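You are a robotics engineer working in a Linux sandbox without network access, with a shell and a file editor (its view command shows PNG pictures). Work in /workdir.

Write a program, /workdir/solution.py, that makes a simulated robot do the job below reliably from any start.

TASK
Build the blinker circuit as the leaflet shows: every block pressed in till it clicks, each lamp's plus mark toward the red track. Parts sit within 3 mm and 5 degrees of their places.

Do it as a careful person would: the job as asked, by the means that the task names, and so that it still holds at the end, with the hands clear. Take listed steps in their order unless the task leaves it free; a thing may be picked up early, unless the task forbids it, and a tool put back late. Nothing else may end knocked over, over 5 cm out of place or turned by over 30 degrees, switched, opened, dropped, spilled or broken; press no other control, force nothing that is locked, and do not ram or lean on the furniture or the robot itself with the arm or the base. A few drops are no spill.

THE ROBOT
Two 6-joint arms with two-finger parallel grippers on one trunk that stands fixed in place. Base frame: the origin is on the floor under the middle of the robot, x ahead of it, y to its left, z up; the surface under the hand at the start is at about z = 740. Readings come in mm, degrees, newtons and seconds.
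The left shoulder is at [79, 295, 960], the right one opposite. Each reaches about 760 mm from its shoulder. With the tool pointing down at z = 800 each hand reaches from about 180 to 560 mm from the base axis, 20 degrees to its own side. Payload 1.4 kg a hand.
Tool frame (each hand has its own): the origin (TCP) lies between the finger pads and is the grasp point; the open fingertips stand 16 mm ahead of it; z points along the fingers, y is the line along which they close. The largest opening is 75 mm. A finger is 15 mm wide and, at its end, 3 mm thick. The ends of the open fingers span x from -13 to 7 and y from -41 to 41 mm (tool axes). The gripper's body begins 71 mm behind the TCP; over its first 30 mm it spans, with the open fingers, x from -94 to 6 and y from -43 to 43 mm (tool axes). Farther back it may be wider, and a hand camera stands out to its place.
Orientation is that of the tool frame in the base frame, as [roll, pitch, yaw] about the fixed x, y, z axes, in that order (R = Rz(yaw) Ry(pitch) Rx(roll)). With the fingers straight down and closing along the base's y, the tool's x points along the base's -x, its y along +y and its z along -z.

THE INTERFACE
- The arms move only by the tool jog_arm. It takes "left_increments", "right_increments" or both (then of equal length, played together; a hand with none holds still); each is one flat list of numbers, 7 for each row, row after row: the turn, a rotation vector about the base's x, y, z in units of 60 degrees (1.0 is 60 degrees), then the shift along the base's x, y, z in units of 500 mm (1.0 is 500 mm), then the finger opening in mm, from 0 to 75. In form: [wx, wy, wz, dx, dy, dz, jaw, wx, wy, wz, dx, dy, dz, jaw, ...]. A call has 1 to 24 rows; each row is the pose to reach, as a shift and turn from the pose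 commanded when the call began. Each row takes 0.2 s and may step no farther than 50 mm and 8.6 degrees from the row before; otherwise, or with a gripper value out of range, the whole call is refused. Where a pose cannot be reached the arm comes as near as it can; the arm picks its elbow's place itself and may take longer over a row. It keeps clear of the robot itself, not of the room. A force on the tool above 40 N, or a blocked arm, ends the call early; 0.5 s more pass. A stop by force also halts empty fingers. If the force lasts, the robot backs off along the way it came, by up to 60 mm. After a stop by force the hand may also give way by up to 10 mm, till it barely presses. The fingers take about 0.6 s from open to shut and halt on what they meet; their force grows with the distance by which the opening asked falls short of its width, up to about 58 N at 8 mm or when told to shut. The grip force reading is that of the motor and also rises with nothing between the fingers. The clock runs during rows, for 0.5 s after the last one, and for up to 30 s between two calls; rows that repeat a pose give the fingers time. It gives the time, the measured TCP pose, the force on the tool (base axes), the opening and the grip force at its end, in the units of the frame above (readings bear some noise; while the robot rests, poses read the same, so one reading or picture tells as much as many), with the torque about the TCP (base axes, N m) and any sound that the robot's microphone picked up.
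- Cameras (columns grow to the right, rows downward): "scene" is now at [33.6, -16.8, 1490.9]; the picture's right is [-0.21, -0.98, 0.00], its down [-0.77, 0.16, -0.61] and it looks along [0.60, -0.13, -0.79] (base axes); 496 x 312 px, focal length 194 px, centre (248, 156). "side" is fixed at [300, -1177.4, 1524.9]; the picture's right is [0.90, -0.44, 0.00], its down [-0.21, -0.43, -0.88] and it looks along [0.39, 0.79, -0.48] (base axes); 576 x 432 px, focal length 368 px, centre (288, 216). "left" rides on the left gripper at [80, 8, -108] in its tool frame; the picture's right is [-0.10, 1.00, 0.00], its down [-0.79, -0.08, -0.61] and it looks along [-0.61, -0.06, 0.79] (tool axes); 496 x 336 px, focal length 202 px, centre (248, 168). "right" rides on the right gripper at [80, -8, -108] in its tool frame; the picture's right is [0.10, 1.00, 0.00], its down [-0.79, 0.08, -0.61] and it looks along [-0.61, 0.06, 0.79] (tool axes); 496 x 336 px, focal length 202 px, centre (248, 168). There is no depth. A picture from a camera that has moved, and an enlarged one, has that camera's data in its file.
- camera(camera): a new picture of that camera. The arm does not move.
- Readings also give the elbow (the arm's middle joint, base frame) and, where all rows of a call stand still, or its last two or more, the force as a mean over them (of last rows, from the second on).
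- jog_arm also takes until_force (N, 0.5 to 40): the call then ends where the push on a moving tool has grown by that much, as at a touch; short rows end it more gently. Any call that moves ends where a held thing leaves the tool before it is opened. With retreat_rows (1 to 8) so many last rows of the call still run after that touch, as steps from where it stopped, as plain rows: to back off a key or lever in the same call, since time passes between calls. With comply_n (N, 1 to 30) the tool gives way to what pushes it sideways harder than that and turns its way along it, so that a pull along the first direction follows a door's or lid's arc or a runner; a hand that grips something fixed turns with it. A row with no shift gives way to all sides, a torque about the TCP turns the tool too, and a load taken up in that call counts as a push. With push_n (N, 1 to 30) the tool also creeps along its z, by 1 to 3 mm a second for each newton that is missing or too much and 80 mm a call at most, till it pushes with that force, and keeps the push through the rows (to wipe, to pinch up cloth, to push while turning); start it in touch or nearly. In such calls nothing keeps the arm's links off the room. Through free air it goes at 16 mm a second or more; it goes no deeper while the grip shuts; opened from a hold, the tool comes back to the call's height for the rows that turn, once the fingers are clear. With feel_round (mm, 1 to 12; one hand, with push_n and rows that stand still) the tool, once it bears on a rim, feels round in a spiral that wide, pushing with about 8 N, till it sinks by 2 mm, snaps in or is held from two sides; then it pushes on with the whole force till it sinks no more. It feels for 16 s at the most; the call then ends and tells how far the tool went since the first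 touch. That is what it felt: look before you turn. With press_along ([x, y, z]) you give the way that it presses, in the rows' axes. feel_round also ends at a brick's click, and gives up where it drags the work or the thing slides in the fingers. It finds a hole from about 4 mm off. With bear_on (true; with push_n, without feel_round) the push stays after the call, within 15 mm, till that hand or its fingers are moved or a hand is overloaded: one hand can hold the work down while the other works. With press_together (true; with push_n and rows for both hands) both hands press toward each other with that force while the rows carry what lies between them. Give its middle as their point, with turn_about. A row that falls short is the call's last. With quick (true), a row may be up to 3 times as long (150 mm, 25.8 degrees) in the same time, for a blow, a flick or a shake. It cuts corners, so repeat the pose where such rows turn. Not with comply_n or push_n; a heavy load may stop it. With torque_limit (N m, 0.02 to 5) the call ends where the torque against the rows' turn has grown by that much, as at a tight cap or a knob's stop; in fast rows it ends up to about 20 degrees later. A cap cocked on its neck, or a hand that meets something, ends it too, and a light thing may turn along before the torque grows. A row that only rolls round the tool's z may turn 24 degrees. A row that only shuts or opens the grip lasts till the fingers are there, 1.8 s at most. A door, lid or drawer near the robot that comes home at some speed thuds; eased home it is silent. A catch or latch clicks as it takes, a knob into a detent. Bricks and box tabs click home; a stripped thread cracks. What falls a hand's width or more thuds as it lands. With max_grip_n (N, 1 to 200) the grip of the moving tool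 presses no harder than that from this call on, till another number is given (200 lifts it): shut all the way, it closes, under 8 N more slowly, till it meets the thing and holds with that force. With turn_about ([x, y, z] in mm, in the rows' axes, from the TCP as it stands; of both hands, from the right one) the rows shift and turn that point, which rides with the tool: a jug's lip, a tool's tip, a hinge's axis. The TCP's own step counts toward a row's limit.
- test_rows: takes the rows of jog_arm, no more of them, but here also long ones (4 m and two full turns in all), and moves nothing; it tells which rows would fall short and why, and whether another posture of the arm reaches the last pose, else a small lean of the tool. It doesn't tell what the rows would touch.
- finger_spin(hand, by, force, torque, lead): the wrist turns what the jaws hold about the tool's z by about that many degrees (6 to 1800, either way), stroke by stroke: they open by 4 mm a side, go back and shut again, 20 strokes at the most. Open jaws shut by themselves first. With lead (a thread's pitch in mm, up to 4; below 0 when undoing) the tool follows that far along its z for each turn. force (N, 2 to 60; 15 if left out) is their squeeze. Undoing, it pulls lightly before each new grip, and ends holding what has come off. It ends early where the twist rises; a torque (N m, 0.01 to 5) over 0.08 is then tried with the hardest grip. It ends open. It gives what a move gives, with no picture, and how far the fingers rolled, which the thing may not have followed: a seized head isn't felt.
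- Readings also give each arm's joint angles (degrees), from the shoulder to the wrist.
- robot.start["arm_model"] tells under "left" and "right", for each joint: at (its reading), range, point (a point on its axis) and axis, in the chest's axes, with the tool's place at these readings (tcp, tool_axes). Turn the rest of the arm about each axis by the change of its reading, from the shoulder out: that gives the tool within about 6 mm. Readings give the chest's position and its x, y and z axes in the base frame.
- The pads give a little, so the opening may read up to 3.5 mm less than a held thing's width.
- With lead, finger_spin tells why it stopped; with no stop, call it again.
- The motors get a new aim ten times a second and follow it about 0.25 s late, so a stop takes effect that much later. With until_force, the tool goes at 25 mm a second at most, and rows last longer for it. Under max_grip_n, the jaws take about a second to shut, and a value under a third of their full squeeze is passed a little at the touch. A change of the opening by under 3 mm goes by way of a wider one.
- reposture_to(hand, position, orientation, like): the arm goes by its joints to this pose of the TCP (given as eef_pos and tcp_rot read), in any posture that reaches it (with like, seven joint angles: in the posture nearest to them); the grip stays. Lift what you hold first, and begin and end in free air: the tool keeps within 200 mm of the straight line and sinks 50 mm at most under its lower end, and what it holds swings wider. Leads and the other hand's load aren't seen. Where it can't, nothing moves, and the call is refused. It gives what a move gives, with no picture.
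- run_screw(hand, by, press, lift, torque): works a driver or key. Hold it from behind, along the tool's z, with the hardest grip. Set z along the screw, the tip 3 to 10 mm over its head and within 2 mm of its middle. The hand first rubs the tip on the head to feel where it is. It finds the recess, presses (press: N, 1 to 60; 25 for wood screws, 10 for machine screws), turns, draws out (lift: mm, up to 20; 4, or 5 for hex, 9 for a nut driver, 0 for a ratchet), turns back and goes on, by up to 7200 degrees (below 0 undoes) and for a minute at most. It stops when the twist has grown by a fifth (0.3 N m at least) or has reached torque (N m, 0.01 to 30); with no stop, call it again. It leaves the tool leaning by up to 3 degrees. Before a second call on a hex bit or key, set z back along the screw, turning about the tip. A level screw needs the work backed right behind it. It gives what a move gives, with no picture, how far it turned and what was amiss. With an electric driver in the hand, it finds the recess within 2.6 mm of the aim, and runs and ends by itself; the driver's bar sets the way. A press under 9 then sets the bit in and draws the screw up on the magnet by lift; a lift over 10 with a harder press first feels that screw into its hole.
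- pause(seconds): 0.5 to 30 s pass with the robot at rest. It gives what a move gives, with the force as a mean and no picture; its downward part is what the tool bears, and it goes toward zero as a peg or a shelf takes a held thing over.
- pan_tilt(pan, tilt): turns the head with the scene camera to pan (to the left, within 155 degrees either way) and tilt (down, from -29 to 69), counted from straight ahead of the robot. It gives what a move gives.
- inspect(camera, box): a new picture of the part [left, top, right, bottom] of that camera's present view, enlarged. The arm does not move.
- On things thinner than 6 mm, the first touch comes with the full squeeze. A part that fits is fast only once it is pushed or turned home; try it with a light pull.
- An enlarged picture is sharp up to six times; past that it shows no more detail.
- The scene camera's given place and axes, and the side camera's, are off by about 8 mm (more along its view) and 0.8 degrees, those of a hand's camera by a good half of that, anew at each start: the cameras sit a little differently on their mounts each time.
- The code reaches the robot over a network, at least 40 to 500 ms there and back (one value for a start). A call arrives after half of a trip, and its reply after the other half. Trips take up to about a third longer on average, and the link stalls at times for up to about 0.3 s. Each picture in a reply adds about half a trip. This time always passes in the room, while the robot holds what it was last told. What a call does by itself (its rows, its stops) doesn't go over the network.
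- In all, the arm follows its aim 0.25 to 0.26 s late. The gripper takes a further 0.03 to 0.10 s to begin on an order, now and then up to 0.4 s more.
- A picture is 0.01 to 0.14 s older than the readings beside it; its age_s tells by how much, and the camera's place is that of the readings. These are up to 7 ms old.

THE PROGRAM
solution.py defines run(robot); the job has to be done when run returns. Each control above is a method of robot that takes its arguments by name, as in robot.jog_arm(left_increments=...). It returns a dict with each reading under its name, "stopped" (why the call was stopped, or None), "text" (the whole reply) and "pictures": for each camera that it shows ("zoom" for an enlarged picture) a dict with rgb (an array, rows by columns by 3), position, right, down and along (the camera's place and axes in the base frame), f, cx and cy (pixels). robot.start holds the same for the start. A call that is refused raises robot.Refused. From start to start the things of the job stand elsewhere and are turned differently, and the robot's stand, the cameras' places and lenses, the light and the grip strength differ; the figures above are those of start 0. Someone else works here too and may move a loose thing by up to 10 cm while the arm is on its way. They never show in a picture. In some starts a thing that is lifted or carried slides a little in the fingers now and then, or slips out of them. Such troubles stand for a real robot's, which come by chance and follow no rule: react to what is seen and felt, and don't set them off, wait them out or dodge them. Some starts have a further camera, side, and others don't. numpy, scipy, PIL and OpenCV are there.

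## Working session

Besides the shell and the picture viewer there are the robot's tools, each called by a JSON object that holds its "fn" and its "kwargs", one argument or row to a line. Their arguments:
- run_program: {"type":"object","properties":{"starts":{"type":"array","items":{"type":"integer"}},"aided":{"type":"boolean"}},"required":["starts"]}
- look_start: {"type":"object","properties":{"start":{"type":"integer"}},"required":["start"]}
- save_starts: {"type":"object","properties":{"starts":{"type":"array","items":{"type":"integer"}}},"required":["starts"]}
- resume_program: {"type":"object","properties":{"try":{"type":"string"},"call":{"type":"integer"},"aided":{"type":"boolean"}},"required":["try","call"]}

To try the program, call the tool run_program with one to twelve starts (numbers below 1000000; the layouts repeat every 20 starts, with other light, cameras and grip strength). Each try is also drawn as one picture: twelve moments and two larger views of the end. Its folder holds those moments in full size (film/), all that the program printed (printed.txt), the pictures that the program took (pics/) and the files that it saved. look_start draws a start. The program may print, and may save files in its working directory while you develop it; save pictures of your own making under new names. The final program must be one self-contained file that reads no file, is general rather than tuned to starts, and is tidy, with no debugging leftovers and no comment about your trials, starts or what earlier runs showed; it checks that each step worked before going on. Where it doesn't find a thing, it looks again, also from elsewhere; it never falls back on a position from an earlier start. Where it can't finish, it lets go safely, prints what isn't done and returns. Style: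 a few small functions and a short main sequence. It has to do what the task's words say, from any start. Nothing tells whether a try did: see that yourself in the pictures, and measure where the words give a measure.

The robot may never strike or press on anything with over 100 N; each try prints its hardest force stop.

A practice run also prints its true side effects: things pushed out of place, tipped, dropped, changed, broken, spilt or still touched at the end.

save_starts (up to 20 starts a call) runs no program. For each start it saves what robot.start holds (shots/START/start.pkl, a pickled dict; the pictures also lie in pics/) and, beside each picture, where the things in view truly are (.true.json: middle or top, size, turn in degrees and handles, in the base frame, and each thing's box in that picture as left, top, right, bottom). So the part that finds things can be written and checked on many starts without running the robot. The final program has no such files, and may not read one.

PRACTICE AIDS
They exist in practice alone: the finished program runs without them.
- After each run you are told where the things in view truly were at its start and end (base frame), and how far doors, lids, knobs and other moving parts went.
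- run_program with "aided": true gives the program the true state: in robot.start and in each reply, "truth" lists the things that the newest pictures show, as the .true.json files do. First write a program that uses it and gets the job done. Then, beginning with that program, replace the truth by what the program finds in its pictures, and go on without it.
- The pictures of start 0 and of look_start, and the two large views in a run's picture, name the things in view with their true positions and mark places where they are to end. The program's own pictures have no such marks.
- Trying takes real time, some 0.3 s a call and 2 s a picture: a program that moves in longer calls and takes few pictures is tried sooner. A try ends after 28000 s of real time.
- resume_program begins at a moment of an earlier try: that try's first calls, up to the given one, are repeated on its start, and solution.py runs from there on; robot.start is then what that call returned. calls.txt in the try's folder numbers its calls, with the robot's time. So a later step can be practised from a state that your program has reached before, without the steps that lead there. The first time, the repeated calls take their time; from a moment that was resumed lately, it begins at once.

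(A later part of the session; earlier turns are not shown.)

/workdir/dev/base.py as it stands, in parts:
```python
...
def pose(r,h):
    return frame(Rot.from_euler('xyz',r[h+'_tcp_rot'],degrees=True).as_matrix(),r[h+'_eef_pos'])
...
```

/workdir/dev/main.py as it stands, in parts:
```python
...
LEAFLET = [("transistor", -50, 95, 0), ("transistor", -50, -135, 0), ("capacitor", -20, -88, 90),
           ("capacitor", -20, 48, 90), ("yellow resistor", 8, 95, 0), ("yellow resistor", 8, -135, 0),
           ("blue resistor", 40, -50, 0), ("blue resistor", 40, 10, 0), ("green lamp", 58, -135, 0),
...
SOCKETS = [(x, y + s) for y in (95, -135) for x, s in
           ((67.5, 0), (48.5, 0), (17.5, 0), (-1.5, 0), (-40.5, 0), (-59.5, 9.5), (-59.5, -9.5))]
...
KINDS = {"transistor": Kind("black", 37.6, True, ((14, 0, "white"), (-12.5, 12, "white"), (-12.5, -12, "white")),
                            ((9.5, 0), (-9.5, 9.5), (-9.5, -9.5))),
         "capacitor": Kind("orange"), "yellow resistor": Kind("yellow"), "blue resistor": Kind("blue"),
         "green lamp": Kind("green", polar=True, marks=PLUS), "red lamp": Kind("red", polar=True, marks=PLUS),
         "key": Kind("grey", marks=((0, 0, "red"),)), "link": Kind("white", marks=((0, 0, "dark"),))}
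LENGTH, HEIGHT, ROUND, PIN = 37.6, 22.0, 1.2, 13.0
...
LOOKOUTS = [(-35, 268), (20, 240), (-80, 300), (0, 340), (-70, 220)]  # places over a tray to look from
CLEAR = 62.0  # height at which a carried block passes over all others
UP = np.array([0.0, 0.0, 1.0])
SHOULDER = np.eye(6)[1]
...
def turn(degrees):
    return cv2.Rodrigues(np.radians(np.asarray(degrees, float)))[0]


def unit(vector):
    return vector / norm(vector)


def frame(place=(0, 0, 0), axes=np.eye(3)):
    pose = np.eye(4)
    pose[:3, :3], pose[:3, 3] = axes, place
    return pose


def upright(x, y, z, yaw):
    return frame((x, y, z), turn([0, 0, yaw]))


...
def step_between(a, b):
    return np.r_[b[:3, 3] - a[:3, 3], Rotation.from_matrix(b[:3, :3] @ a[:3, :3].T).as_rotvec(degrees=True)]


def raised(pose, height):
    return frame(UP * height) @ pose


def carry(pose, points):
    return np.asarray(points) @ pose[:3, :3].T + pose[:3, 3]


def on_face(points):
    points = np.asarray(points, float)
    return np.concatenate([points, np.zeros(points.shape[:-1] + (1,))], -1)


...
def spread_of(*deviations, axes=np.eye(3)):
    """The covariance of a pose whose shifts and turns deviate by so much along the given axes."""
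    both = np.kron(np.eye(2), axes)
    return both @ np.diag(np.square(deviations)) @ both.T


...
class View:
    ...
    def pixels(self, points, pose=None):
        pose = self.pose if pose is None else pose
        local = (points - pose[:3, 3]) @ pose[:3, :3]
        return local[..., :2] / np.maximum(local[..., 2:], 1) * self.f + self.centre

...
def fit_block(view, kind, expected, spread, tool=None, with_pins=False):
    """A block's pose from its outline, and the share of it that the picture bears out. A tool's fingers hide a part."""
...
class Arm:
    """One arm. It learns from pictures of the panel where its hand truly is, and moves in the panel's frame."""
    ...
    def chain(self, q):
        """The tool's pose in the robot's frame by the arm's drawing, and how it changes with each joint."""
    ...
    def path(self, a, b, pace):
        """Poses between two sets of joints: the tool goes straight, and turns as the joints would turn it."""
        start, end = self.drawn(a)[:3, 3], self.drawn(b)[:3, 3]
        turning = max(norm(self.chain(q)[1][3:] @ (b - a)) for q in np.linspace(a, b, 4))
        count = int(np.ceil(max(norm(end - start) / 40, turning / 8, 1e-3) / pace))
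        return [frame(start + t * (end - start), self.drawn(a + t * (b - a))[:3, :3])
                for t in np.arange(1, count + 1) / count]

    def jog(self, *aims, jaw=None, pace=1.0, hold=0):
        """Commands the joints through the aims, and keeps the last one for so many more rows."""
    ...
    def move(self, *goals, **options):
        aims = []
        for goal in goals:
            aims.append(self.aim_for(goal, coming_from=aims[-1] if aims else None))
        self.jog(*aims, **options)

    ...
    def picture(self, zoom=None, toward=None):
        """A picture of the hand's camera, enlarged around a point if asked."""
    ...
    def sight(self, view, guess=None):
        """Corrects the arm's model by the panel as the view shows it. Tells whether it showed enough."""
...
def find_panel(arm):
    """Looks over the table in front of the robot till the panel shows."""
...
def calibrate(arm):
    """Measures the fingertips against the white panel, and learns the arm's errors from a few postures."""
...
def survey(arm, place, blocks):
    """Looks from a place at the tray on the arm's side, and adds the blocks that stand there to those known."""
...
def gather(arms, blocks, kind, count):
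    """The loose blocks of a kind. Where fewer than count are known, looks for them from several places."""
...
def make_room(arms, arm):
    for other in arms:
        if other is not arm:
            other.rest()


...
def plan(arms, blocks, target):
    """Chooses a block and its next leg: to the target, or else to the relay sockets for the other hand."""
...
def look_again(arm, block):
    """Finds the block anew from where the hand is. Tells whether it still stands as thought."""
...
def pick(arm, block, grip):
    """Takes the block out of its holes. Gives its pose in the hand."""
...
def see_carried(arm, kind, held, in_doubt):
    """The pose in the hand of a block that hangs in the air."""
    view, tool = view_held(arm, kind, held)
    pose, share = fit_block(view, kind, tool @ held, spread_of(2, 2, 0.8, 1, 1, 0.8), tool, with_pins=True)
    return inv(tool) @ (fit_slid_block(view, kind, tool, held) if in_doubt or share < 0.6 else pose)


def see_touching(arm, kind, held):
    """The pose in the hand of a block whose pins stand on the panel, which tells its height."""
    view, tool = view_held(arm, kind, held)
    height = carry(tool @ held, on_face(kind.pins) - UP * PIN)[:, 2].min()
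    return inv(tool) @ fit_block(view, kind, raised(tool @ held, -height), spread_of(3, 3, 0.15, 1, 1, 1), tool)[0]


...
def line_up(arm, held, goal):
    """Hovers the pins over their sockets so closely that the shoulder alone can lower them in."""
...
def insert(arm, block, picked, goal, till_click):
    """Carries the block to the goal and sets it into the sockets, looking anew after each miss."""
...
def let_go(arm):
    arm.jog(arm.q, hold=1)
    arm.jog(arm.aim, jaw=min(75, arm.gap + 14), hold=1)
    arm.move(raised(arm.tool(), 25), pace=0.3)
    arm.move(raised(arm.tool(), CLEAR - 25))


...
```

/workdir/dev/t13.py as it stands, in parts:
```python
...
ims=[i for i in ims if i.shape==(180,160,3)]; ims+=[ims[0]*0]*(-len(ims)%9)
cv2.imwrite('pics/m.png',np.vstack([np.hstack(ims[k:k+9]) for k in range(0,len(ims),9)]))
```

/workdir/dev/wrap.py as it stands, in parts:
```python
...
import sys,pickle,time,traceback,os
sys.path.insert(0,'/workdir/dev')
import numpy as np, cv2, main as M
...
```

```bash
cd /workdir; for r in 022_start23 022_start25 021_start24 019_start21; do echo == $r; grep -E "PLAN|held|enter|press" runs/$r/trace.txt | awk '/PLAN/{p=$4" "$5" "$6" "$7" "$8} /held False/{t="air"} /held True/{t="tch"} /press/{print p, t, $0}' | sed 's/resistor //; s/lamp //; s/grip //' | cut -c1-135; done
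```

```text
== 022_start23
transistor left 0 to tch  73   102  press True [-0.55  0.52 -0.65 -0.14  0.2   0.08] [1.5, -1.9, 9.4]
transistor right 0 to air  99   140  press True [ 1.01 -0.39 -1.27  0.2   0.11 -0.25] [0.6, 1.5, 9.4]
capacitor right 0 to air 128   185  press True [-0.95  0.96  1.6   0.17  0.24  0.19] [-2.2, -1.4, 10.4]
capacitor left 180 to air 193   286  press True [-0.07  1.02  0.84  0.15  0.06  0.05] [1.9, 1.6, 8.6]
yellow left 0 tch 225   334  press True [-0.51  0.04 -0.75 -0.15  0.05 -0.02] [-1.7, 0.1, 7.5]
yellow right 180 air 251   370  press True [ 1.52 -0.12 -1.11 -0.03 -0.16 -0.16] [-0.2, -1.5, 7.6]
blue right 180 air 279   414  press True [ 0.21  0.92 -1.05  0.11 -0.26 -0.02] [2.0, -0.1, 7.9]
blue left 0 tch 315   467  press True [-0.78  0.24 -1.26 -0.26 -0.02 -0.06] [-4.8, 3.2, 6.8]
green left 180 air 338   498  press True [ 0.43 -1.58 -0.92 -0.45  0.03 -0.18] [0.3, 0.2, 5.5]
green right 0 air 362   533  press True [ 0.11  0.27 -0.62  0.46  0.18 -0.04] [-0.9, -0.6, 9.0]
red right 90 tch 395   581  press True [0.25 0.15 0.01 0.07 0.02 0.01] [0.2, 1.9, 5.8]
red left 0 air 429   637  press True [ 0.28 -0.53 -1.8  -0.09 -0.14  0.02] [0.0, 0.0, 7.1]
key right 0 to tch 473   706  press True [0.3  0.05 0.34 0.11 0.22 0.02] [-0.1, 0.4, 4.9]
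key left 180 to tch 519   775  press True [-0.15  0.92 -1.13  0.19 -0.09  0.01] [-1.3, -0.5, 6.1]
link left 180 to tch 721  1086  press True [-0.41 -0.03 -0.45  0.06 -0.19 -0.06] [1.4, 0.2, 10.2]
== 022_start25
transistor left 0 to tch  67    92  press True [ 0.09 -0.23  0.24 -0.02 -0.16 -0.09] [-0.3, 1.2, 7.8]
transistor right 0 to air  91   126  press True [ 0.59  0.38 -1.53  0.31 -0.17  0.11] [-0.6, 1.1, 8.0]
capacitor right 0 to air 116   162  press True [-1.27  0.1   0.59  0.21  0.02  0.02] [-0.7, -1.0, 7.8]
capacitor left 180 to tch 152   215  press True [-0.25 -0.98  0.12 -0.37 -0.04  0.05] [-2.2, 1.1, 8.3]
yellow left 0 air 180   258  press True [ 0.11 -0.74  0.37  0.22 -0.25 -0.18] [-2.4, 0.2, 10.5]
yellow right 0 tch 212   302  press True [-0.58 -0.16 -0.13  0.15  0.03 -0.03] [2.6, -0.4, 8.3]
blue right 180 tch 251   361  press True [ 0.98 -0.41 -0.81 -0.07 -0.34  0.04] [-3.7, -1.9, 7.4]
blue left 180 tch 347   495  press True [ 0.24 -1.01 -0.49 -0.05 -0.36 -0.22] [-1.0, 1.6, 8.3]
== 021_start24
transistor left 0 to air  59    72  press True [-0.63 -0.63 -0.84 -0.24  0.12 -0.07] [0.4, -0.3, 7.7]
transistor right 0 to air  83   104  press True [-0.03 -0.09 -0.6   0.07 -0.12  0.  ] [1.0, 0.4, 9.7]
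capacitor right 0 to air 108   136  press True [ 0.17  1.01 -0.68  0.27 -0.4   0.07] [0.1, 0.6, 9.0]
capacitor left 180 to air 136   175  press True [-0.49 -0.82 -1.56 -0.08 -0.31 -0.05] [-1.2, 1.4, 8.3]
yellow left 0 air 162   212  press True [-0.39 -0.31  0.87 -0.02 -0.19 -0.13] [-1.0, -0.9, 9.5]
yellow right 0 air 188   244  press True [ 0.22 -0.04 -0.39  0.01 -0.22  0.11] [2.0, 1.0, 7.2]
blue right 180 tch 233   304  press True [ 0.21  0.67  0.1   0.21 -0.29  0.08] [-0.6, 0.8, 7.9]
blue left 180 air 257   334  press True [-0.4  -0.39 -1.62  0.01 -0.06 -0.09] [-2.1, 2.2, 7.0]
green left 180 tch 292   380  press True [-0.26  0.37  0.1   0.04 -0.01 -0.1 ] [-0.6, 0.3, 6.6]
green right 0 air 322   424  press True [-0.27 -0.3  -0.43  0.1  -0.23 -0.04] [-0.1, 0.2, 7.6]
red right 90 air 345   454  press True [ 0.63  0.55 -1.08  0.13 -0.23  0.15] [-3.9, -6.4, 1.9]
red left 0 air 371   491  press True [-0.14 -0.67 -0.59 -0.13  0.02 -0.15] [2.2, -1.1, 8.2]
== 019_start21
```

```bash
cd /workdir; cat > dev/t14.py <<'E'
import sys,pickle; sys.path.insert(0,'/workdir/dev')
from main import *
import wrap
run=sys.argv[1]; want=list(map(int,sys.argv[2:])); ims=[]
for v in pickle.load(open(f'runs/{run}/views.pkl','rb')):
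    if v[0]=='held' and v[1] in want:
        _,i,view,name,exp,got,tool=v; S=2.4
        c=view.pixels(carry(exp,UP*2)); im=cv2.warpAffine(view.rgb[...,::-1].astype(np.uint8),np.array([[S,0,250-S*c[0]],[0,S,250-S*c[1]]]),(500,560),flags=cv2.INTER_CUBIC)
        for s in on_face(SOCKETS):
            for a in range(0,360,30):
                u=(view.pixels(s+turn([0,0,a])@[2.0,0,0])-c)*S+250
                if abs(u).max()<2000: cv2.circle(im,tuple(map(int,u*16)),12,(0,255,0),-1,16,4)
        cv2.putText(im,str(i),(5,20),0,.7,(0,0,255),2); ims.append(im)
ims+=[ims[0]*0]*(-len(ims)%3)
cv2.imwrite('pics/m.png',np.vstack([np.hstack(ims[k:k+3]) for k in range(0,len(ims),3)]))
E
ls runs/022_start23/held[5-7]*; python3 dev/t14.py 022_start23 534 545 573 583 600 712; sed -n '/PLAN link/,$p' runs/022_start23/trace.txt | grep -v sight | cut -c1-150 | head -40
```

```text
runs/022_start23/held502.png
runs/022_start23/held508.png
runs/022_start23/held536.png
runs/022_start23/held545.png
runs/022_start23/held573.png
runs/022_start23/held583.png
runs/022_start23/held587.png
runs/022_start23/held600.png
runs/022_start23/held612.png
runs/022_start23/held620.png
runs/022_start23/held624.png
runs/022_start23/held633.png
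runs/022_start23/held639.png
runs/022_start23/held647.png
runs/022_start23/held651.png
runs/022_start23/held664.png
runs/022_start23/held693.png
runs/022_start23/held701.png
runs/022_start23/held705.png
runs/022_start23/held712.png
523   779 PLAN link left grip 180 to [-92. 138.  90.] (True,)
526   782  look True 0.5 [ 0.42 -2.13  0.    0.    0.   -0.39]
532   790  picked 18.0 [ 0.21  0.    0.29 -0.    0.06 -0.  ]
536   793  held False 0.74 0.74 [-0.36  1.49 -0.42 -0.88 -0.83  0.38] at [-105.15  143.64   37.95   -0.99   -0.27   90.69]
542   803  lined 6 [ -0.09   0.5  -12.32  -0.24   0.67  -0.02] h 17.0
543   806  enter False [ 0.93  0.6  10.63 -0.07 -0.26  0.21] [-0.9, 0.2, 5.9]
545   806  held True 0.83 0.83 [ 1.18  2.44  1.78  2.43 -0.84  1.79] at [-91.1  140.74  13.07   0.8   -2.64  91.96]
570   853  lined 24 [  0.     0.59 -12.31   0.6    0.59  -0.21] h 16.6
571   856  enter False [ 0.88 -1.45 12.71 -0.38 -0.38  0.05] [-4.2, 3.4, 5.3]
573   856  held True 0.76 0.76 [ 0.13  0.08  0.   -0.15 -0.52 -0.34] at [-90.65 136.3   13.16  -1.34  -0.34  89.81]
580   868  lined 6 [ -0.18   0.26 -12.31   0.46   0.36   0.01] h 16.5
581   871  enter False [ 0.79 -0.55 12.48 -0.45 -0.45  0.01] [-3.9, 2.9, 7.8]
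583   871  held True 0.84 0.84 [-0.03  0.35  0.24  0.36  0.19 -0.14] at [-91.25 137.39  13.19  -0.52  -0.1   90.01]
587   874  held False 0.74 0.77 [-0.17  1.38 -0.47 -1.01  0.75 -1.06] at [-85.77 141.15  36.03   0.31   1.45  88.83]
597   894  lined 10 [  0.2    0.03 -12.32   0.59   0.31  -0.08] h 17.1
598   897  enter False [ 0.72  0.71 10.95 -0.17  0.06  0.05] [-4.8, 3.5, 5.8]
600   897  held True 0.62 0.62 [-0.56  2.39  1.71  2.41  0.05 -0.36] at [-92.56 140.64  13.06   1.63  -1.62  89.68]
609   912  lined 8 [  0.43   0.17 -12.32   0.11   0.31  -0.13] h 17.7
610   916  enter False [ 2.39 -0.85 14.86 -0.42 -0.87  0.12] [-2.6, 0.9, 11.2]
612   916  held True 0.81 0.81 [ 0.3   0.94 -1.57 -0.23 -0.18 -0.02] at [-89.95 137.85  13.43  -1.55  -0.26  90.16]
617   924  lined 4 [ -0.46   0.09 -12.33   0.2    0.26   0.03] h 18.5
618   927  enter False [ 1.83 -1.33 13.56 -0.45 -0.56 -0.17] [-1.9, 1.5, 9.7]
620   927  held True 0.67 0.67 [-0.28 -1.1  -0.69 -1.18  0.56 -0.61] at [-90.51 135.46  13.29  -1.53   1.23  89.48]
624   931  held False 0.72 0.76 [ 0.08  5.16  1.68 -3.35 -0.02 -0.53] at [-103.33  144.     40.55   -2.36    2.64   89.62]
630   942  lined 6 [  0.13  -0.06 -12.32  -0.2    0.25   0.38] h 16.7
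631   946  enter False [ 2.74 -0.18 14.87 -0.33 -0.73  0.31] [-3.4, 2.7, 9.8]
633   946  held True 0.78 0.78 [-0.27 -1.53 -2.9   3.03  0.01  0.2 ] at [-90.48 135.78  12.94   1.33  -2.62  90.48]
636   950  lined 2 [  0.34   0.07 -12.33   0.21  -0.23  -0.19] h 18.8
637   953  enter False [ 1.02 -1.43 12.96 -0.27 -0.14  0.01] [-0.6, 0.7, 11.4]
639   953  held True 0.68 0.68 [-0.03 -0.02 -0.06  0.01 -0.11 -0.2 ] at [-90.94 136.61  13.13  -0.65   0.03  89.92]
644   961  lined 4 [  0.12   0.16 -12.33   0.08   0.17  -0.16] h 18.9
645   964  enter False [ 1.72  0.31 12.69 -0.24 -0.38  0.36] [-0.5, -0.4, 10.0]
647   964  held True 0.69 0.69 [-0.1   0.08  0.05  0.2   0.15 -0.41] at [-91.17 137.96  13.21  -0.37  -0.14  89.79]
651   968  held False 0.65 0.74 [-0.14  0.88 -3.05 -2.87  0.7  -1.14] at [-85.69 138.82  33.96  -1.32   2.91  89.09]
661   987  lined 10 [ -0.08  -0.37 -12.32   0.32   0.43  -0.31] h 16.4
662   990  enter False [ 0.26  0.04 11.03 -0.2  -0.19  0.13] [-4.8, 3.3, 7.8]
664   990  held True 0.7 0.7 [ 0.08  4.42  5.87 -1.94 -0.74  0.44] at [-91.99 140.95  12.76  -2.39   1.3   90.44]
690  1040  lined 25 [ -3.18   1.3  -12.33   0.36   1.24  -0.18] h 18.0
691  1043  enter False [ 5.56 -2.86 16.33 -0.87 -1.76  0.34] [-3.5, 2.7, 10.3]
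693  1043  held True 0.53 0.53 [-0.23 -1.6  -4.1   0.42  0.78 -0.1 ] at [-87.06 132.96  13.31  -1.44  -0.3   90.2 ]
```

View /workdir/pics/m.png

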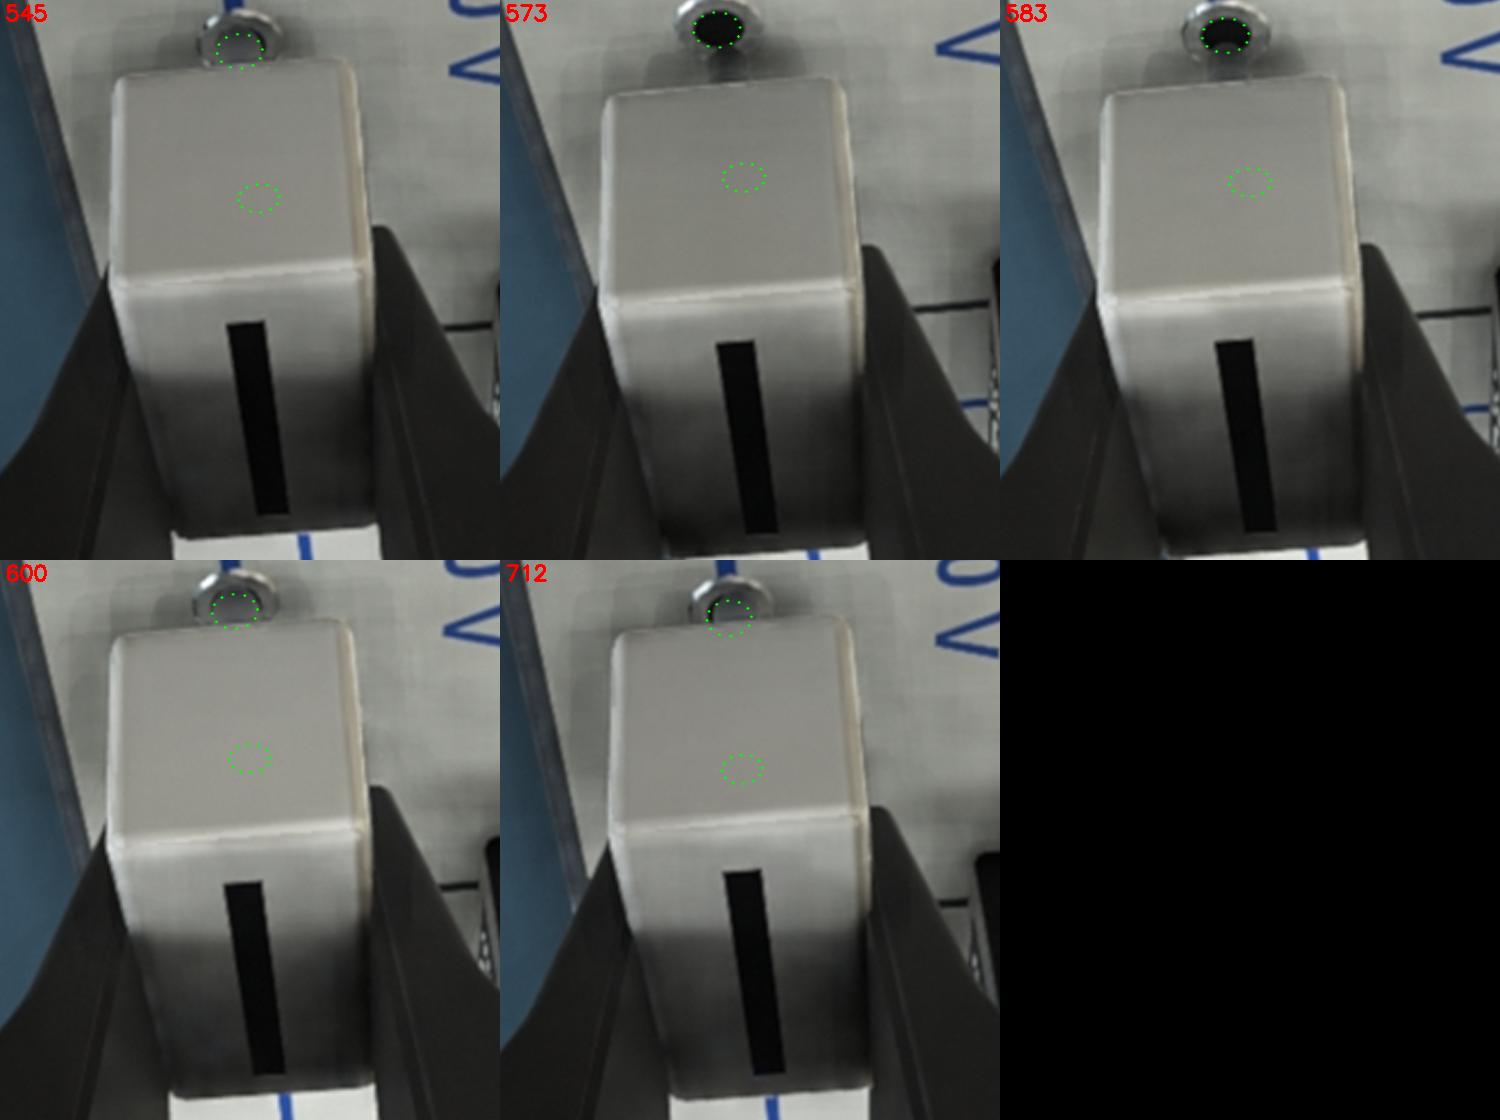

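```bash
cd /workdir; cat > dev/exp1.py <<'E'
import sys; sys.path.insert(0,'/workdir/dev')
import wrap, main as M
from main import *
def swing(arm,held,goal,depth):
    q=line_up(arm,held,goal); per=-arm.chain(q)[1][2,1]
    sh=q[1]+arm.FRICTION[1]+(depth-0.7)/per
    arm.jog(*np.linspace(arm.q+SHOULDER*arm.FRICTION*0.7,arm.q+SHOULDER*(sh-arm.q[1]),8),hold=1)
def wiggle(arm,a,b):
    c=arm.aim.copy(); ph=np.arange(12)*np.pi/2.5
    arm.jog(*[c+r*np.array([0,0,0,np.cos(p),np.sin(p),0]) for r,p in zip(np.linspace(a,b,12),ph)],c,hold=1)
def body(robot):
    arms,blocks=[Arm(robot,s) for s in('left','right')],[]; arm=arms[0]; make_room(arms,arm); find_panel(arm); calibrate(arm); survey(arm,LOOKOUTS[0],blocks)
    odd=robot.start['left_eef_pos'][0]*10%2>=1
    for name,x,y,yaw in [("link",-92,138,90),("blue resistor",40,10,0)]:
        block,arm,grip,goal,last=plan(arms[:1],gather(arms[:1],blocks,KINDS[name],1),upright(x,y,0,yaw))
        arm.move(raised(block.pose@grip,CLEAR),jaw=75,hold=2); arm.sight(arm.picture()); look_again(arm,block)
        picked=pick(arm,block,grip); arm.move(raised(goal,CLEAR)@inv(picked)); arm.move(goal@frame((0,9,38))@inv(picked),hold=2)
        air=held=M.see_carried(arm,block.kind,picked,in_doubt=False)
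        swing(arm,held,frame((4,4,0))@goal,4); held=M.see_touching(arm,block.kind,held); print(name,'air->touch',step_between(arm.tool()@air,arm.tool()@held))
        arm.move(raised(goal,28)@inv(held),pace=0.25)
        st=lambda h=None:step_between(goal,arm.tool()@(held if h is None else h))[:3].round(1).tolist()
        rng=np.random.default_rng(int(robot.start['left_eef_pos'][0]*10))
        for k in range(12):
            r=(0,1.2,1.8,2.4)[k%4]; a=rng.uniform(0,6.28); off=np.r_[r*np.cos(a),r*np.sin(a),0]
            swing(arm,held,frame(off)@goal,4.5); s=f'{off[:2].round(1)} sw {st()} f{arm.reply["left_contact_force"][2]}'
            if st()[2]>11.3:
                s+=f' seen {st(M.see_touching(arm,block.kind,held))[:2]}'
                for a,b in((1.3,2),(2,2.8),(2.8,3.8)):
                    wiggle(arm,a,b); s+=f' w {st()}'
                    if st()[2]<10.5: break
            print(s); arm.move(raised(goal,28)@inv(held),pace=0.25)
        insert(arm,block,picked,goal,True); let_go(arm)
M.run=body
run=wrap.run
E
cat > solution.py <<'E'
import sys; sys.path.insert(0,'/workdir/dev')
from exp1 import run
E
```

```text
(no output)
```

{"fn": "run_program", "kwargs": {
  "starts": [23,25],
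  "aided": true
}}

```text
start 23: the program ran to its end; ended at 735 s after 420 calls; force stops 0; side effects: none; picture: runs/023_start23/film.png
truly, at the start (base frame, mm): transistor block middle [496.0, 215.0, 774.0], turned -90.0 degrees; transistor block middle [336.0, -321.0, 774.0], turned 0.0 degrees; capacitor block middle [336.0, 215.0, 776.0], turned -90.0 degrees; capacitor block middle [496.0, -321.0, 776.0], turned -90.0 degrees; yellow resistor block middle [416.0, -255.0, 773.0], turned -90.0 degrees; yellow resistor block middle [336.0, 281.0, 773.0], turned 0.0 degrees; blue resistor block middle [416.0, 281.0, 773.0], turned -90.0 degrees; blue resistor block middle [496.0, -255.0, 773.0], turned 0.0 degrees; red lamp block middle [416.0, -321.0, 776.0], turned -90.0 degrees; green lamp block middle [416.0, 215.0, 776.0], turned 0.0 degrees; key block middle [336.0, -255.0, 774.0], turned -90.0 degrees; bridge block middle [496.0, 281.0, 770.0], turned -90.0 degrees; socket panel middle [426.0, -20.0, 762.0], turned -90.0 degrees; blue work board middle [416.0, -20.0, 753.0], turned -90.0 degrees; red banana plug middle [520.0, 360.0, 746.0], turned 94.0 degrees; red banana plug middle [520.0, 400.0, 746.0], turned 117.0 degrees
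truly, at the end (base frame, mm): transistor block middle [496.0, 215.0, 774.0], turned -90.0 degrees; transistor block middle [336.0, -321.0, 774.0], turned 0.0 degrees; capacitor block middle [336.0, 215.0, 776.0], turned -90.0 degrees; capacitor block middle [496.0, -321.0, 776.0], turned -90.0 degrees; yellow resistor block middle [416.0, -255.0, 773.0], turned -90.0 degrees; yellow resistor block middle [336.0, 281.0, 773.0], turned 0.0 degrees; blue resistor block middle [466.0, -10.0, 781.0], turned -90.0 degrees; blue resistor block middle [496.0, -255.0, 773.0], turned 0.0 degrees; red lamp block middle [416.0, -321.0, 776.0], turned -90.0 degrees; green lamp block middle [416.0, 215.0, 776.0], turned 0.0 degrees; key block middle [336.0, -255.0, 774.0], turned -90.0 degrees; bridge block middle [334.0, 118.0, 779.0], turned -90.0 degrees; socket panel middle [426.0, -20.0, 762.0], turned -90.0 degrees; blue work board middle [416.0, -20.0, 753.0], turned -90.0 degrees; blinker leaflet middle [711.0, -41.0, 873.0], turned -90.0 degrees; knurled nut middle [519.0, -445.0, 757.0], turned 180.0 degrees
link air->touch [0.46 2.   1.36 2.4  0.27 0.9 ]
[-0. -0.] sw [0.8, 0.5, 9.1] f2.0
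[-1.  -0.6] sw [-0.1, -0.6, 12.1] f4.9 seen [-0.5, -0.5] w [-0.5, -1.5, 12.6] w [-0.6, -2.1, 12.9] w [-1.9, -0.7, 12.8]
[-1.5 -0.9] sw [-1.7, -1.6, 12.4] f6.1 seen [-1.4, -0.9] w [-0.9, -1.2, 12.7] w [-0.3, -0.5, 12.6] w [-0.8, -1.1, 12.6]
[-0.7  2.3] sw [0.1, 2.3, 12.4] f5.0 seen [-0.2, 2.5] w [-0.3, 1.4, 12.8] w [0.8, 0.8, 11.0] w [0.8, 0.8, 9.3]
[ 0. -0.] sw [0.9, 0.5, 9.0] f1.7
[-0.3  1.2] sw [0.8, 0.3, 10.5] f2.6
[ 1.7 -0.5] sw [2.3, -1.1, 12.4] f4.2 seen [2.4, -0.5] w [2.6, -1.5, 12.6] w [2.0, -0.6, 12.4] w [2.9, -0.9, 12.2]
[-1.4 -2. ] sw [-0.5, -2.1, 12.5] f5.7 seen [-0.8, -1.8] w [-1.0, -2.4, 12.7] w [-0.8, -2.6, 12.5] w [-0.2, -2.6, 12.7]
[-0. -0.] sw [0.9, -0.1, 9.1] f2.9
[-0.8  0.9] sw [0.8, 0.2, 10.6] f2.7
[ 0.5 -1.7] sw [0.3, -1.5, 12.3] f4.2 seen [0.3, -0.9] w [0.2, -2.4, 12.8] w [1.1, -1.3, 12.9] w [0.2, -3.1, 12.8]
[ 1.9 -1.4] sw [3.1, -2.3, 14.2] f6.4 seen [2.8, -2.2] w [3.8, -1.9, 14.7] w [4.2, -1.8, 14.9] w [3.6, -3.1, 14.6]
blue resistor air->touch [-1.59 -0.01  1.07 -0.53  1.87 -0.62]
[-0. -0.] sw [0.2, 0.7, 8.6] f0.8
[-1.  -0.6] sw [-0.9, -0.3, 11.0] f1.5
[-1.5 -0.9] sw [-1.1, -0.3, 12.5] f1.8 seen [-1.1, -1.1] w [-1.2, -0.2, 11.6] w [-0.7, -0.4, 11.1] w [-0.2, -0.2, 10.8]
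[-0.7  2.3] sw [0.1, 2.0, 12.3] f3.5 seen [0.3, 2.1] w [0.5, 2.1, 13.4] w [-0.2, 1.1, 13.4] w [0.3, 1.3, 13.3]
[ 0. -0.] sw [0.2, 1.3, 12.7] f1.7 seen [-0.4, 0.3] w [-1.4, -1.0, 10.6] w [-1.2, -0.7, 10.3]
[-0.3  1.2] sw [-0.5, 0.2, 11.9] f0.6 seen [-0.5, 0.5] w [-1.3, -0.7, 10.1]
[ 1.7 -0.5] sw [1.4, -0.3, 13.0] f1.9 seen [1.6, -0.3] w [2.3, 1.0, 13.1] w [4.5, -2.8, 13.0] w [6.6, -0.2, 13.2]
[-1.4 -2. ] sw [-0.6, -2.0, 12.2] f1.8 seen [-0.6, -2.6] w [-1.1, -3.3, 13.0] w [-2.4, -0.5, 12.7] w [-1.2, -0.5, 11.9]
[-0. -0.] sw [-0.5, 0.4, 11.3] f2.6
[-0.8  0.9] sw [-0.5, 0.7, 12.2] f0.9 seen [-1.2, 0.6] w [-1.6, -0.6, 11.5] w [-1.5, -0.9, 11.5] w [-1.1, -0.8, 10.4]
[ 0.5 -1.7] sw [1.5, -1.0, 12.6] f1.8 seen [0.6, -1.6] w [-1.2, -0.6, 11.0] w [-0.7, -0.4, 10.7] w [-0.7, -0.3, 9.7]
[ 1.9 -1.4] sw [1.7, -1.0, 12.8] f2.2 seen [2.0, -1.1] w [2.4, -0.8, 13.1] w [3.6, -2.3, 13.1] w [2.7, 1.7, 13.2]
snaps 2 misses 0 troubles 0

start 25: the program ran to its end; ended at 623 s after 365 calls; force stops 0; side effects: none; picture: runs/023_start25/film.png
truly, at the start (base frame, mm): transistor block middle [496.0, 215.0, 774.0], turned -90.0 degrees; transistor block middle [336.0, -321.0, 774.0], turned 0.0 degrees; capacitor block middle [336.0, 215.0, 776.0], turned -90.0 degrees; capacitor block middle [496.0, -321.0, 776.0], turned -90.0 degrees; yellow resistor block middle [416.0, -255.0, 773.0], turned -90.0 degrees; yellow resistor block middle [336.0, 281.0, 773.0], turned 0.0 degrees; blue resistor block middle [416.0, 281.0, 773.0], turned -90.0 degrees; blue resistor block middle [496.0, -255.0, 773.0], turned 0.0 degrees; red lamp block middle [416.0, -321.0, 776.0], turned -90.0 degrees; green lamp block middle [416.0, 215.0, 776.0], turned 0.0 degrees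; key block middle [336.0, -255.0, 774.0], turned -90.0 degrees; bridge block middle [496.0, 281.0, 770.0], turned -90.0 degrees; socket panel middle [426.0, -20.0, 762.0], turned -90.0 degrees; blue work board middle [416.0, -20.0, 753.0], turned -90.0 degrees; red banana plug middle [520.0, 360.0, 746.0], turned 94.0 degrees; red banana plug middle [520.0, 400.0, 746.0], turned 117.0 degrees
truly, at the end (base frame, mm): transistor block middle [496.0, 215.0, 774.0], turned -90.0 degrees; transistor block middle [336.0, -321.0, 774.0], turned 0.0 degrees; capacitor block middle [336.0, 215.0, 776.0], turned -90.0 degrees; capacitor block middle [496.0, -321.0, 776.0], turned -90.0 degrees; yellow resistor block middle [416.0, -255.0, 773.0], turned -90.0 degrees; blue resistor block middle [466.0, -10.0, 781.0], turned -90.0 degrees; blue resistor block middle [496.0, -255.0, 773.0], turned 0.0 degrees; red lamp block middle [416.0, -321.0, 776.0], turned -90.0 degrees; green lamp block middle [416.0, 215.0, 776.0], turned 0.0 degrees; key block middle [336.0, -255.0, 774.0], turned -90.0 degrees; bridge block middle [334.0, 118.0, 779.0], turned -91.0 degrees; socket panel middle [426.0, -20.0, 762.0], turned -90.0 degrees; blue work board middle [416.0, -20.0, 753.0], turned -90.0 degrees; blinker leaflet middle [706.0, 11.0, 873.0], turned -94.0 degrees; knurled nut middle [519.0, -445.0, 757.0], turned 180.0 degrees; class computer middle [641.0, -540.0, 777.0], turned 0.0 degrees
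link air->touch [ 0.94  2.42  1.42  1.67 -0.63  0.9 ]
[-0.  0.] sw [0.9, -0.2, 8.9] f2.2
[ 1.1 -0.4] sw [1.0, -0.8, 13.4] f5.7 seen [1.4, -0.4] w [0.3, -2.2, 13.3] w [0.7, -2.0, 13.3] w [0.4, -2.5, 13.3]
[-1.7  0.7] sw [-1.4, 0.1, 13.5] f6.6 seen [-0.8, 0.8] w [-1.7, -0.8, 13.2] w [-1.6, -1.2, 13.2] w [0.1, 0.2, 9.3]
[ 2.  -1.4] sw [2.7, -2.0, 13.4] f6.3 seen [3.2, -1.6] w [2.5, -3.1, 13.7] w [2.6, -3.1, 13.7] w [3.0, -2.8, 13.7]
[0. 0.] sw [0.9, 0.5, 9.5] f1.3
[1.  0.7] sw [1.3, -0.3, 12.9] f6.0 seen [2.0, 0.3] w [1.3, -0.9, 13.2] w [1.8, -0.4, 13.3] w [2.0, -0.3, 13.3]
[-1.3  1.2] sw [-1.2, 1.2, 13.1] f5.1 seen [-0.9, 1.5] w [-1.6, 0.1, 13.0] w [-1.4, -0.1, 13.1] w [0.2, 0.2, 7.9]
[0.  2.4] sw [-0.0, 0.1, 8.7] f1.6
[0. 0.] sw [0.5, 0.5, 9.5] f2.1
[ 0.4 -1.1] sw [0.3, -1.8, 13.0] f6.2 seen [1.3, -1.0] w [0.6, -2.2, 13.3] w [0.8, -2.1, 13.3] w [1.6, -1.5, 13.5]
[-0.   1.8] sw [0.5, 0.4, 10.5] f3.0
[-0.7  2.3] sw [0.4, 0.9, 9.7] f1.7
blue resistor air->touch [-1.48  0.2   0.98  0.41  1.36 -0.11]
[-0.  0.] sw [-0.6, 0.1, 11.4] f1.0 seen [-3.2, -0.1] w [0.2, 0.9, 11.1] w [0.3, 1.0, 10.9] w [-0.4, -0.2, 10.8]
[ 1.1 -0.4] sw [0.5, 0.6, 10.8] f0.8
[-1.7  0.7] sw [-1.2, 0.2, 12.5] f1.7 seen [-2.2, 0.0] w [-0.9, 0.4, 11.4] w [0.2, 1.5, 11.1] w [-0.5, 0.3, 10.9]
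[ 2.  -1.4] sw [2.0, -1.6, 12.9] f3.0 seen [1.8, -2.0] w [2.1, -1.8, 13.1] w [3.4, -4.4, 13.4] w [6.2, -7.0, 13.5]
[0. 0.] sw [-0.9, -0.4, 11.1] f2.3
[1.  0.7] sw [1.3, 0.1, 13.0] f3.0 seen [1.5, 0.0] w [1.4, -0.3, 13.1] w [1.5, -2.5, 13.0] w [1.8, -7.1, 13.1]
[-1.3  1.2] sw [-1.2, 1.0, 12.6] f1.6 seen [-2.2, 0.5] w [-0.8, 0.5, 11.5] w [-0.7, 0.2, 11.2] w [-0.5, 0.4, 11.0]
[0.  2.4] sw [0.2, 1.9, 13.2] f3.4 seen [0.1, 2.0] w [0.3, 1.8, 13.2] w [1.0, 1.4, 12.9] w [-0.5, 0.9, 12.4]
[0. 0.] sw [-0.7, 0.3, 12.1] f1.1 seen [-2.0, -0.1] w [0.1, -0.1, 10.1]
[ 0.4 -1.1] sw [-0.4, -1.3, 13.1] f2.0 seen [-0.4, -1.2] w [-0.5, 0.1, 11.0] w [-0.3, 0.2, 10.7] w [-0.2, 0.3, 10.3]
[-0.   1.8] sw [0.6, 1.6, 12.5] f1.9 seen [-0.8, 0.9] w [-0.4, 1.3, 12.1] w [0.0, 1.2, 11.8] w [-0.4, 0.6, 11.6]
[-0.7  2.3] sw [-0.6, 1.8, 13.2] f2.3 seen [-0.4, 1.5] w [-0.3, 2.0, 13.1] w [-0.3, 2.2, 12.7] w [-0.8, 0.7, 12.0]
snaps 2 misses 0 troubles 0
```

```bash
cd /workdir; cat > dev/t15.py <<'E'
import sys,pickle,glob; sys.path.insert(0,'/workdir/dev')
from main import *
np.set_printoptions(precision=1,suppress=True,linewidth=200,sign=' ',floatmode='fixed')
D=[]
for d in sum([sorted(glob.glob(f'runs/{a}*')) for a in sys.argv[1:]],[]):
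    try: V=[v for v in pickle.load(open(d+'/views.pkl','rb')) if v[0]=='held' or v[2].f>450]
    except Exception: continue
    for f,a,b in zip(V,V[1:],V[2:]):
        if f[0]=='find' and a[0]=='held' and b[0]=='held' and abs(b[4][2,3]-13)<1.5 and a[4][2,3]>25:
            kind=KINDS[a[3]]; picked=inv(a[6])@a[4]; air=inv(a[6])@a[5]; tch=inv(b[6])@b[5]
            R=b[6]@tch; cam=b[2].pose[:3,3]-R[:3,3]; h=unit(cam*[1,1,0]); ax=np.array([h,np.cross(UP,h),UP])
            def rel(x):
                tip=frame((0,0,-12)); s=step_between(b[6]@x@tip,R@tip); return np.r_[ax@s[:3],ax@s[3:]]
            print(d[5:],a[1],f'{a[3][:6]:6}','picked->touch',rel(picked),'air->touch',rel(air),round(np.degrees(np.arccos(unit(cam)[2]))),round(norm(cam)))
            D.append((d,a,b,tch))
pickle.dump(D,open('/tmp/pairs.pkl','wb'))
E
python3 dev/t15.py 019 021 022 023
```

```text
Traceback (most recent call last):
  File "/workdir/dev/t15.py", line 10, in <module>
    kind=KINDS[a[3]]; picked=inv(a[6])@a[4]; air=inv(a[6])@a[5]; tch=inv(b[6])@b[5]
                                 ~^^^
IndexError: tuple index out of range
```

```bash
cd /workdir; python3 dev/t15.py 021 022 023
```

```text
Traceback (most recent call last):
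  File "/workdir/dev/t15.py", line 10, in <module>
    kind=KINDS[a[3]]; picked=inv(a[6])@a[4]; air=inv(a[6])@a[5]; tch=inv(b[6])@b[5]
                                 ~^^^
IndexError: tuple index out of range
```

```bash
cd /workdir; python3 dev/t15.py 022 023; grep -E "picked|held False" runs/022_start2[35]/trace.txt runs/021_start24/trace.txt | grep -A1 picked | grep held | cut -c12-95
```

```text
022_start23 51 transi picked->touch [ 1.3 -0.3  1.8 -0.8 -1.3 -0.1] air->touch [ 1.8 -0.0  1.0 -0.0 -1.8  0.3] 49 148
022_start23 146 capaci picked->touch [-0.9 -0.8  1.0 -1.5  0.9  1.0] air->touch [ 1.0 -0.8  1.3 -1.9  0.1  1.8] 49 149
022_start23 211 yellow picked->touch [ 2.1  0.2  2.4  0.1 -1.6 -0.4] air->touch [ 2.2  0.1  1.3  0.2 -2.1 -0.3] 49 146
022_start23 297 blue r picked->touch [-0.1 -0.0  2.4 -0.3 -1.5 -0.8] air->touch [ 2.3  0.5  1.3  0.8 -2.2 -0.4] 49 148
022_start23 379 red la picked->touch [ 3.0 -0.5  1.2 -0.7 -0.6  1.6] air->touch [ 1.2 -0.6  0.7 -0.7 -1.2  0.4] 51 137
022_start23 447 key    picked->touch [-0.9 -0.2  1.2  0.2  1.0  0.6] air->touch [-1.4 -0.0 -1.0  0.2  0.3  0.4] 52 139
022_start23 491 key    picked->touch [ 1.4  0.1  1.8 -0.2 -1.9 -0.6] air->touch [ 3.0  0.4  1.7  0.0 -2.8 -0.4] 49 148
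022_start23 536 link   picked->touch [ 4.3 -0.9  1.4 -1.6 -1.7  2.2] air->touch [ 3.0 -1.2  1.8 -0.7 -2.5  1.8] 48 146
022_start25 51 transi picked->touch [ 1.7 -0.0  1.6 -0.3 -1.1  0.4] air->touch [ 1.4 -0.3  0.7 -0.3 -1.3  0.5] 51 150
022_start25 134 capaci picked->touch [-2.1 -0.2  0.8 -0.8  2.0 -0.2] air->touch [ 1.1 -0.1  1.7 -0.3  1.1 -0.2] 51 153
022_start25 198 yellow picked->touch [ 1.7 -0.3  0.5 -0.9 -2.4  0.3] air->touch [ 2.7 -0.2  1.4 -0.1 -2.4 -0.2] 51 148
022_start25 229 blue r picked->touch [-1.7  0.7  1.1  1.4  1.8 -0.9] air->touch [ 0.9  0.2  1.8  0.3  1.4 -0.2] 50 151
022_start25 269 blue r picked->touch [ 1.4 -0.2  3.9 -0.3  2.4 -0.6] air->touch [ 3.1 -0.1  4.0  0.3  2.0 -0.8] 52 148
023_start23 31 link   picked->touch [ 1.5 -0.2  1.9 -0.4 -1.2  1.2] air->touch [ 2.5 -0.2  1.4  0.4 -2.4  0.9] 48 148
023_start23 225 blue r picked->touch [-0.7  0.5  1.4  0.9 -1.4 -0.8] air->touch [ 2.0  0.2  1.1  0.6 -1.8 -0.6] 49 149
023_start25 32 link   picked->touch [ 1.2 -0.4  1.3 -0.1 -0.7  1.4] air->touch [ 2.9 -0.8  1.4 -0.4 -1.7  0.9] 51 151
023_start25 187 blue r picked->touch [-0.5 -0.3  0.2 -0.8 -1.2 -0.2] air->touch [ 1.8 -0.1  1.0 -0.3 -1.4 -0.1] 52 154
art23/trace.txt: 51    64  held False 0.77 0.77 [ 0.41  0.02  0.84  0.76 -0.53 -0.39
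art23/trace.txt: 91   125  held False 0.79 0.79 [ 1.77  0.38  1.53  0.73  0.37 -0.74
art23/trace.txt:116   160  held False 0.54 0.68 [ 0.13 -0.95  3.04  1.82 -1.16  0.69
art23/trace.txt:146   208  held False 0.58 0.8 [-0.06 -2.13 -0.62 -0.78 -1.    0.39]
art23/trace.txt:211   310  held False 0.57 0.74 [ 0.04 -0.21  1.06  0.46 -0.55 -0.23
art23/trace.txt:243   355  held False 0.74 0.74 [ 1.91  0.13 -0.34  0.69 -0.29  0.07
art23/trace.txt:267   390  held False 0.73 0.73 [-0.29  0.    0.15 -0.67 -0.01 -0.2 
art23/trace.txt:297   436  held False 0.85 0.85 [ 2.3   0.09  1.12  1.   -0.68 -0.4 
art23/trace.txt:332   487  held False 0.76 0.76 [ 0.23 -1.1   0.17 -0.84 -0.3  -0.41
art23/trace.txt:356   522  held False 0.76 0.76 [ 0.86  0.03  0.63 -0.21  0.07  0.02
art23/trace.txt:379   556  held False 0.71 0.71 [-1.87 -0.13  0.53  0.01 -0.59  1.2 
art23/trace.txt:413   605  held False 0.78 0.78 [ 1.07 -0.08  0.32  0.13 -0.58 -0.4 
art23/trace.txt:447   661  held False 0.62 0.62 [-0.2  -0.64  2.18  0.74  0.06  0.21
art23/trace.txt:491   729  held False 0.68 0.68 [ 0.16 -1.44  0.08 -0.88 -0.23 -0.18
art23/trace.txt:536   793  held False 0.74 0.74 [-0.36  1.49 -0.42 -0.88 -0.83  0.38
art25/trace.txt: 51    66  held False 0.73 0.73 [-0.3  -0.26  0.87  0.04 -0.24 -0.08
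art25/trace.txt: 85   115  held False 0.85 0.85 [ 1.06  0.35  1.34  0.92  0.53 -0.06
art25/trace.txt:108   147  held False 0.65 0.65 [-0.1  -0.72  2.29  1.16  0.55  0.44
art25/trace.txt:134   185  held False 0.74 0.74 [-0.34 -2.94 -0.9  -0.93 -0.44 -0.04
art25/trace.txt:170   239  held False 0.79 0.79 [ 1.51 -0.19  1.14  0.45 -1.68 -0.54
art25/trace.txt:198   279  held False 0.74 0.74 [ 0.95  0.04 -0.9   0.8  -0.03  0.5 
art25/trace.txt:229   323  held False 0.85 0.85 [ 2.57 -0.11 -0.6  -1.09 -0.48 -0.66
art25/trace.txt:269   383  held False 0.87 0.87 [ 1.61 -0.21 -0.06  0.58 -0.52  0.19
art24/trace.txt: 51    58  held False 0.91 0.91 [-0.42 -0.03  0.34  0.19  0.78  0.12
art24/trace.txt: 77    94  held False 0.88 0.88 [ 0.56  0.12  0.18  0.64  1.21 -0.26
art24/trace.txt:100   123  held False 0.79 0.79 [ 0.14  1.03  1.01 -0.04 -1.84 -0.19
art24/trace.txt:126   157  held False 0.82 0.82 [-0.18  0.05  0.02  0.81 -0.31  0.08
art24/trace.txt:154   198  held False 0.75 0.75 [-1.01 -0.07  1.91  0.04 -2.73 -0.56
art24/trace.txt:180   230  held False 0.93 0.93 [ 0.44 -0.26  0.07 -0.49  0.82 -0.67
art24/trace.txt:205   264  held False 0.98 0.98 [-0.62 -0.11  0.68 -0.4   0.7  -0.45
art24/trace.txt:251   324  held False 0.83 0.83 [ 0.8   0.08 -0.14  0.92  0.55  0.27
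art24/trace.txt:273   352  held False 0.67 0.84 [-0.34 -0.45 -0.75  0.03  1.15 -0.19
art24/trace.txt:310   403  held False 0.89 0.89 [-0.31 -0.05  0.22 -0.12  0.45 -0.43
art24/trace.txt:339   445  held False 0.8 0.8 [-1.04 -0.02  0.4  -1.26  0.03 -0.01] 
art24/trace.txt:363   477  held False 0.83 0.83 [-0.13 -0.05  0.17  0.64 -0.63 -0.35
art24/trace.txt:389   514  held False 0.68 0.84 [  0.99  -1.42  -2.04 -12.65  -4.16 
```

```bash
cd /workdir; cat > dev/t16.py <<'E'
import sys,pickle,glob; sys.path.insert(0,'/workdir/dev')
from main import *
import main as M
np.set_printoptions(precision=1,suppress=True,linewidth=200,sign=' ',floatmode='fixed')
D=pickle.load(open('/tmp/pairs.pkl','rb'))
for g,pins in ((0.5,True),(0.5,False),(1,True),(1,False),(1.5,True),(2.2,True)):
    out=[]
    for d,a,b,tch in D:
        if (d[-2:],a[1]) in (('25',269),('23',447)): continue
        kind=KINDS[a[3]]
        for v in(a[2],b[2]): v.tone=(v.rgb/120)**g*np.sqrt(120)*0.5/g
        p,s=fit_block(a[2],kind,a[5],spread_of(2,2,0.8*2,1,1,0.8),a[6],with_pins=pins); air=inv(a[6])@p
        held=b[6]@air; height=carry(held,on_face(kind.pins)-UP*PIN)[:,2].min()
        R,s2=fit_block(b[2],kind,raised(held,-height),spread_of(3,3,.15,1,1,1),b[6])
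        cam=b[2].pose[:3,3]-R[:3,3]; h=unit(cam*[1,1,0]); ax=np.array([h,np.cross(UP,h),UP]); tip=frame((0,0,-12)); st=step_between(held@tip,R@tip)
        out.append(np.r_[ax@st[:3],ax@st[3:],s*10,s2*10,(ax@step_between(b[6]@tch@tip,R@tip)[:3])[0]])
    out=np.array(out); print(g,pins,out.mean(0),out.std(0)); print('    ',out[:,0])
E
python3 dev/t16.py
```

```text
0.5 True [ 2.0 -0.0  1.2  0.1 -1.6  0.1  7.3  7.2  0.0] [ 1.2  0.5  0.9  0.4  1.2  0.6  0.6  1.0  0.1]
     [ 1.6 -1.4  2.4  2.6  1.2  3.0  3.4  1.3  1.8  3.1  0.9  2.9  2.1  3.1  2.0]
0.5 False [ 1.3 -0.0  0.8 -0.0 -1.1  0.0  7.9  7.5  0.6] [ 0.8  0.4  0.5  0.6  0.8  0.6  1.0  1.0  0.7]
     [ 0.7  0.7  0.1  0.5  1.9  2.5  2.2  0.6  1.3  1.5  1.7  1.8  0.2  2.3  1.4]
1 True [ 1.8 -0.1  1.0  0.1 -1.5  0.1  7.7  7.6  0.0] [ 1.2  0.4  1.0  0.4  1.3  0.6  0.5  1.0  0.2]
     [ 1.9 -1.5  0.4  2.5  1.4  2.7  3.0  1.2  0.9  3.7  1.1  2.6  2.2  2.7  2.3]
1 False [ 0.7 -0.1  0.4  0.0 -0.7  0.1  7.9  7.6  0.5] [ 1.2  0.3  0.9  0.6  0.9  0.6  0.9  0.8  0.6]
     [ 0.5 -2.5 -0.1  0.1  1.7  2.1  2.2  0.3  1.0  0.6  1.4  1.2 -0.4  2.3  0.8]
1.5 True [ 1.8 -0.1  1.1  0.1 -1.4  0.2  7.6  7.5  0.1] [ 1.2  0.4  0.9  0.4  1.1  0.6  0.5  0.9  0.2]
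     [ 1.8 -1.8  2.5  1.8  1.5  2.4  2.8  1.6  0.9  3.3  0.9  2.4  2.3  2.7  2.4]
2.2 True [ 1.8 -0.1  1.0 -0.0 -1.5  0.1  7.6  7.2  0.2] [ 0.8  0.4  0.8  0.3  1.0  0.5  0.4  0.8  0.4]
     [ 1.9 -0.4  2.5  2.3  1.2  2.0  2.4  1.5  1.0  2.7  1.0  2.3  2.3  2.6  2.0]
```

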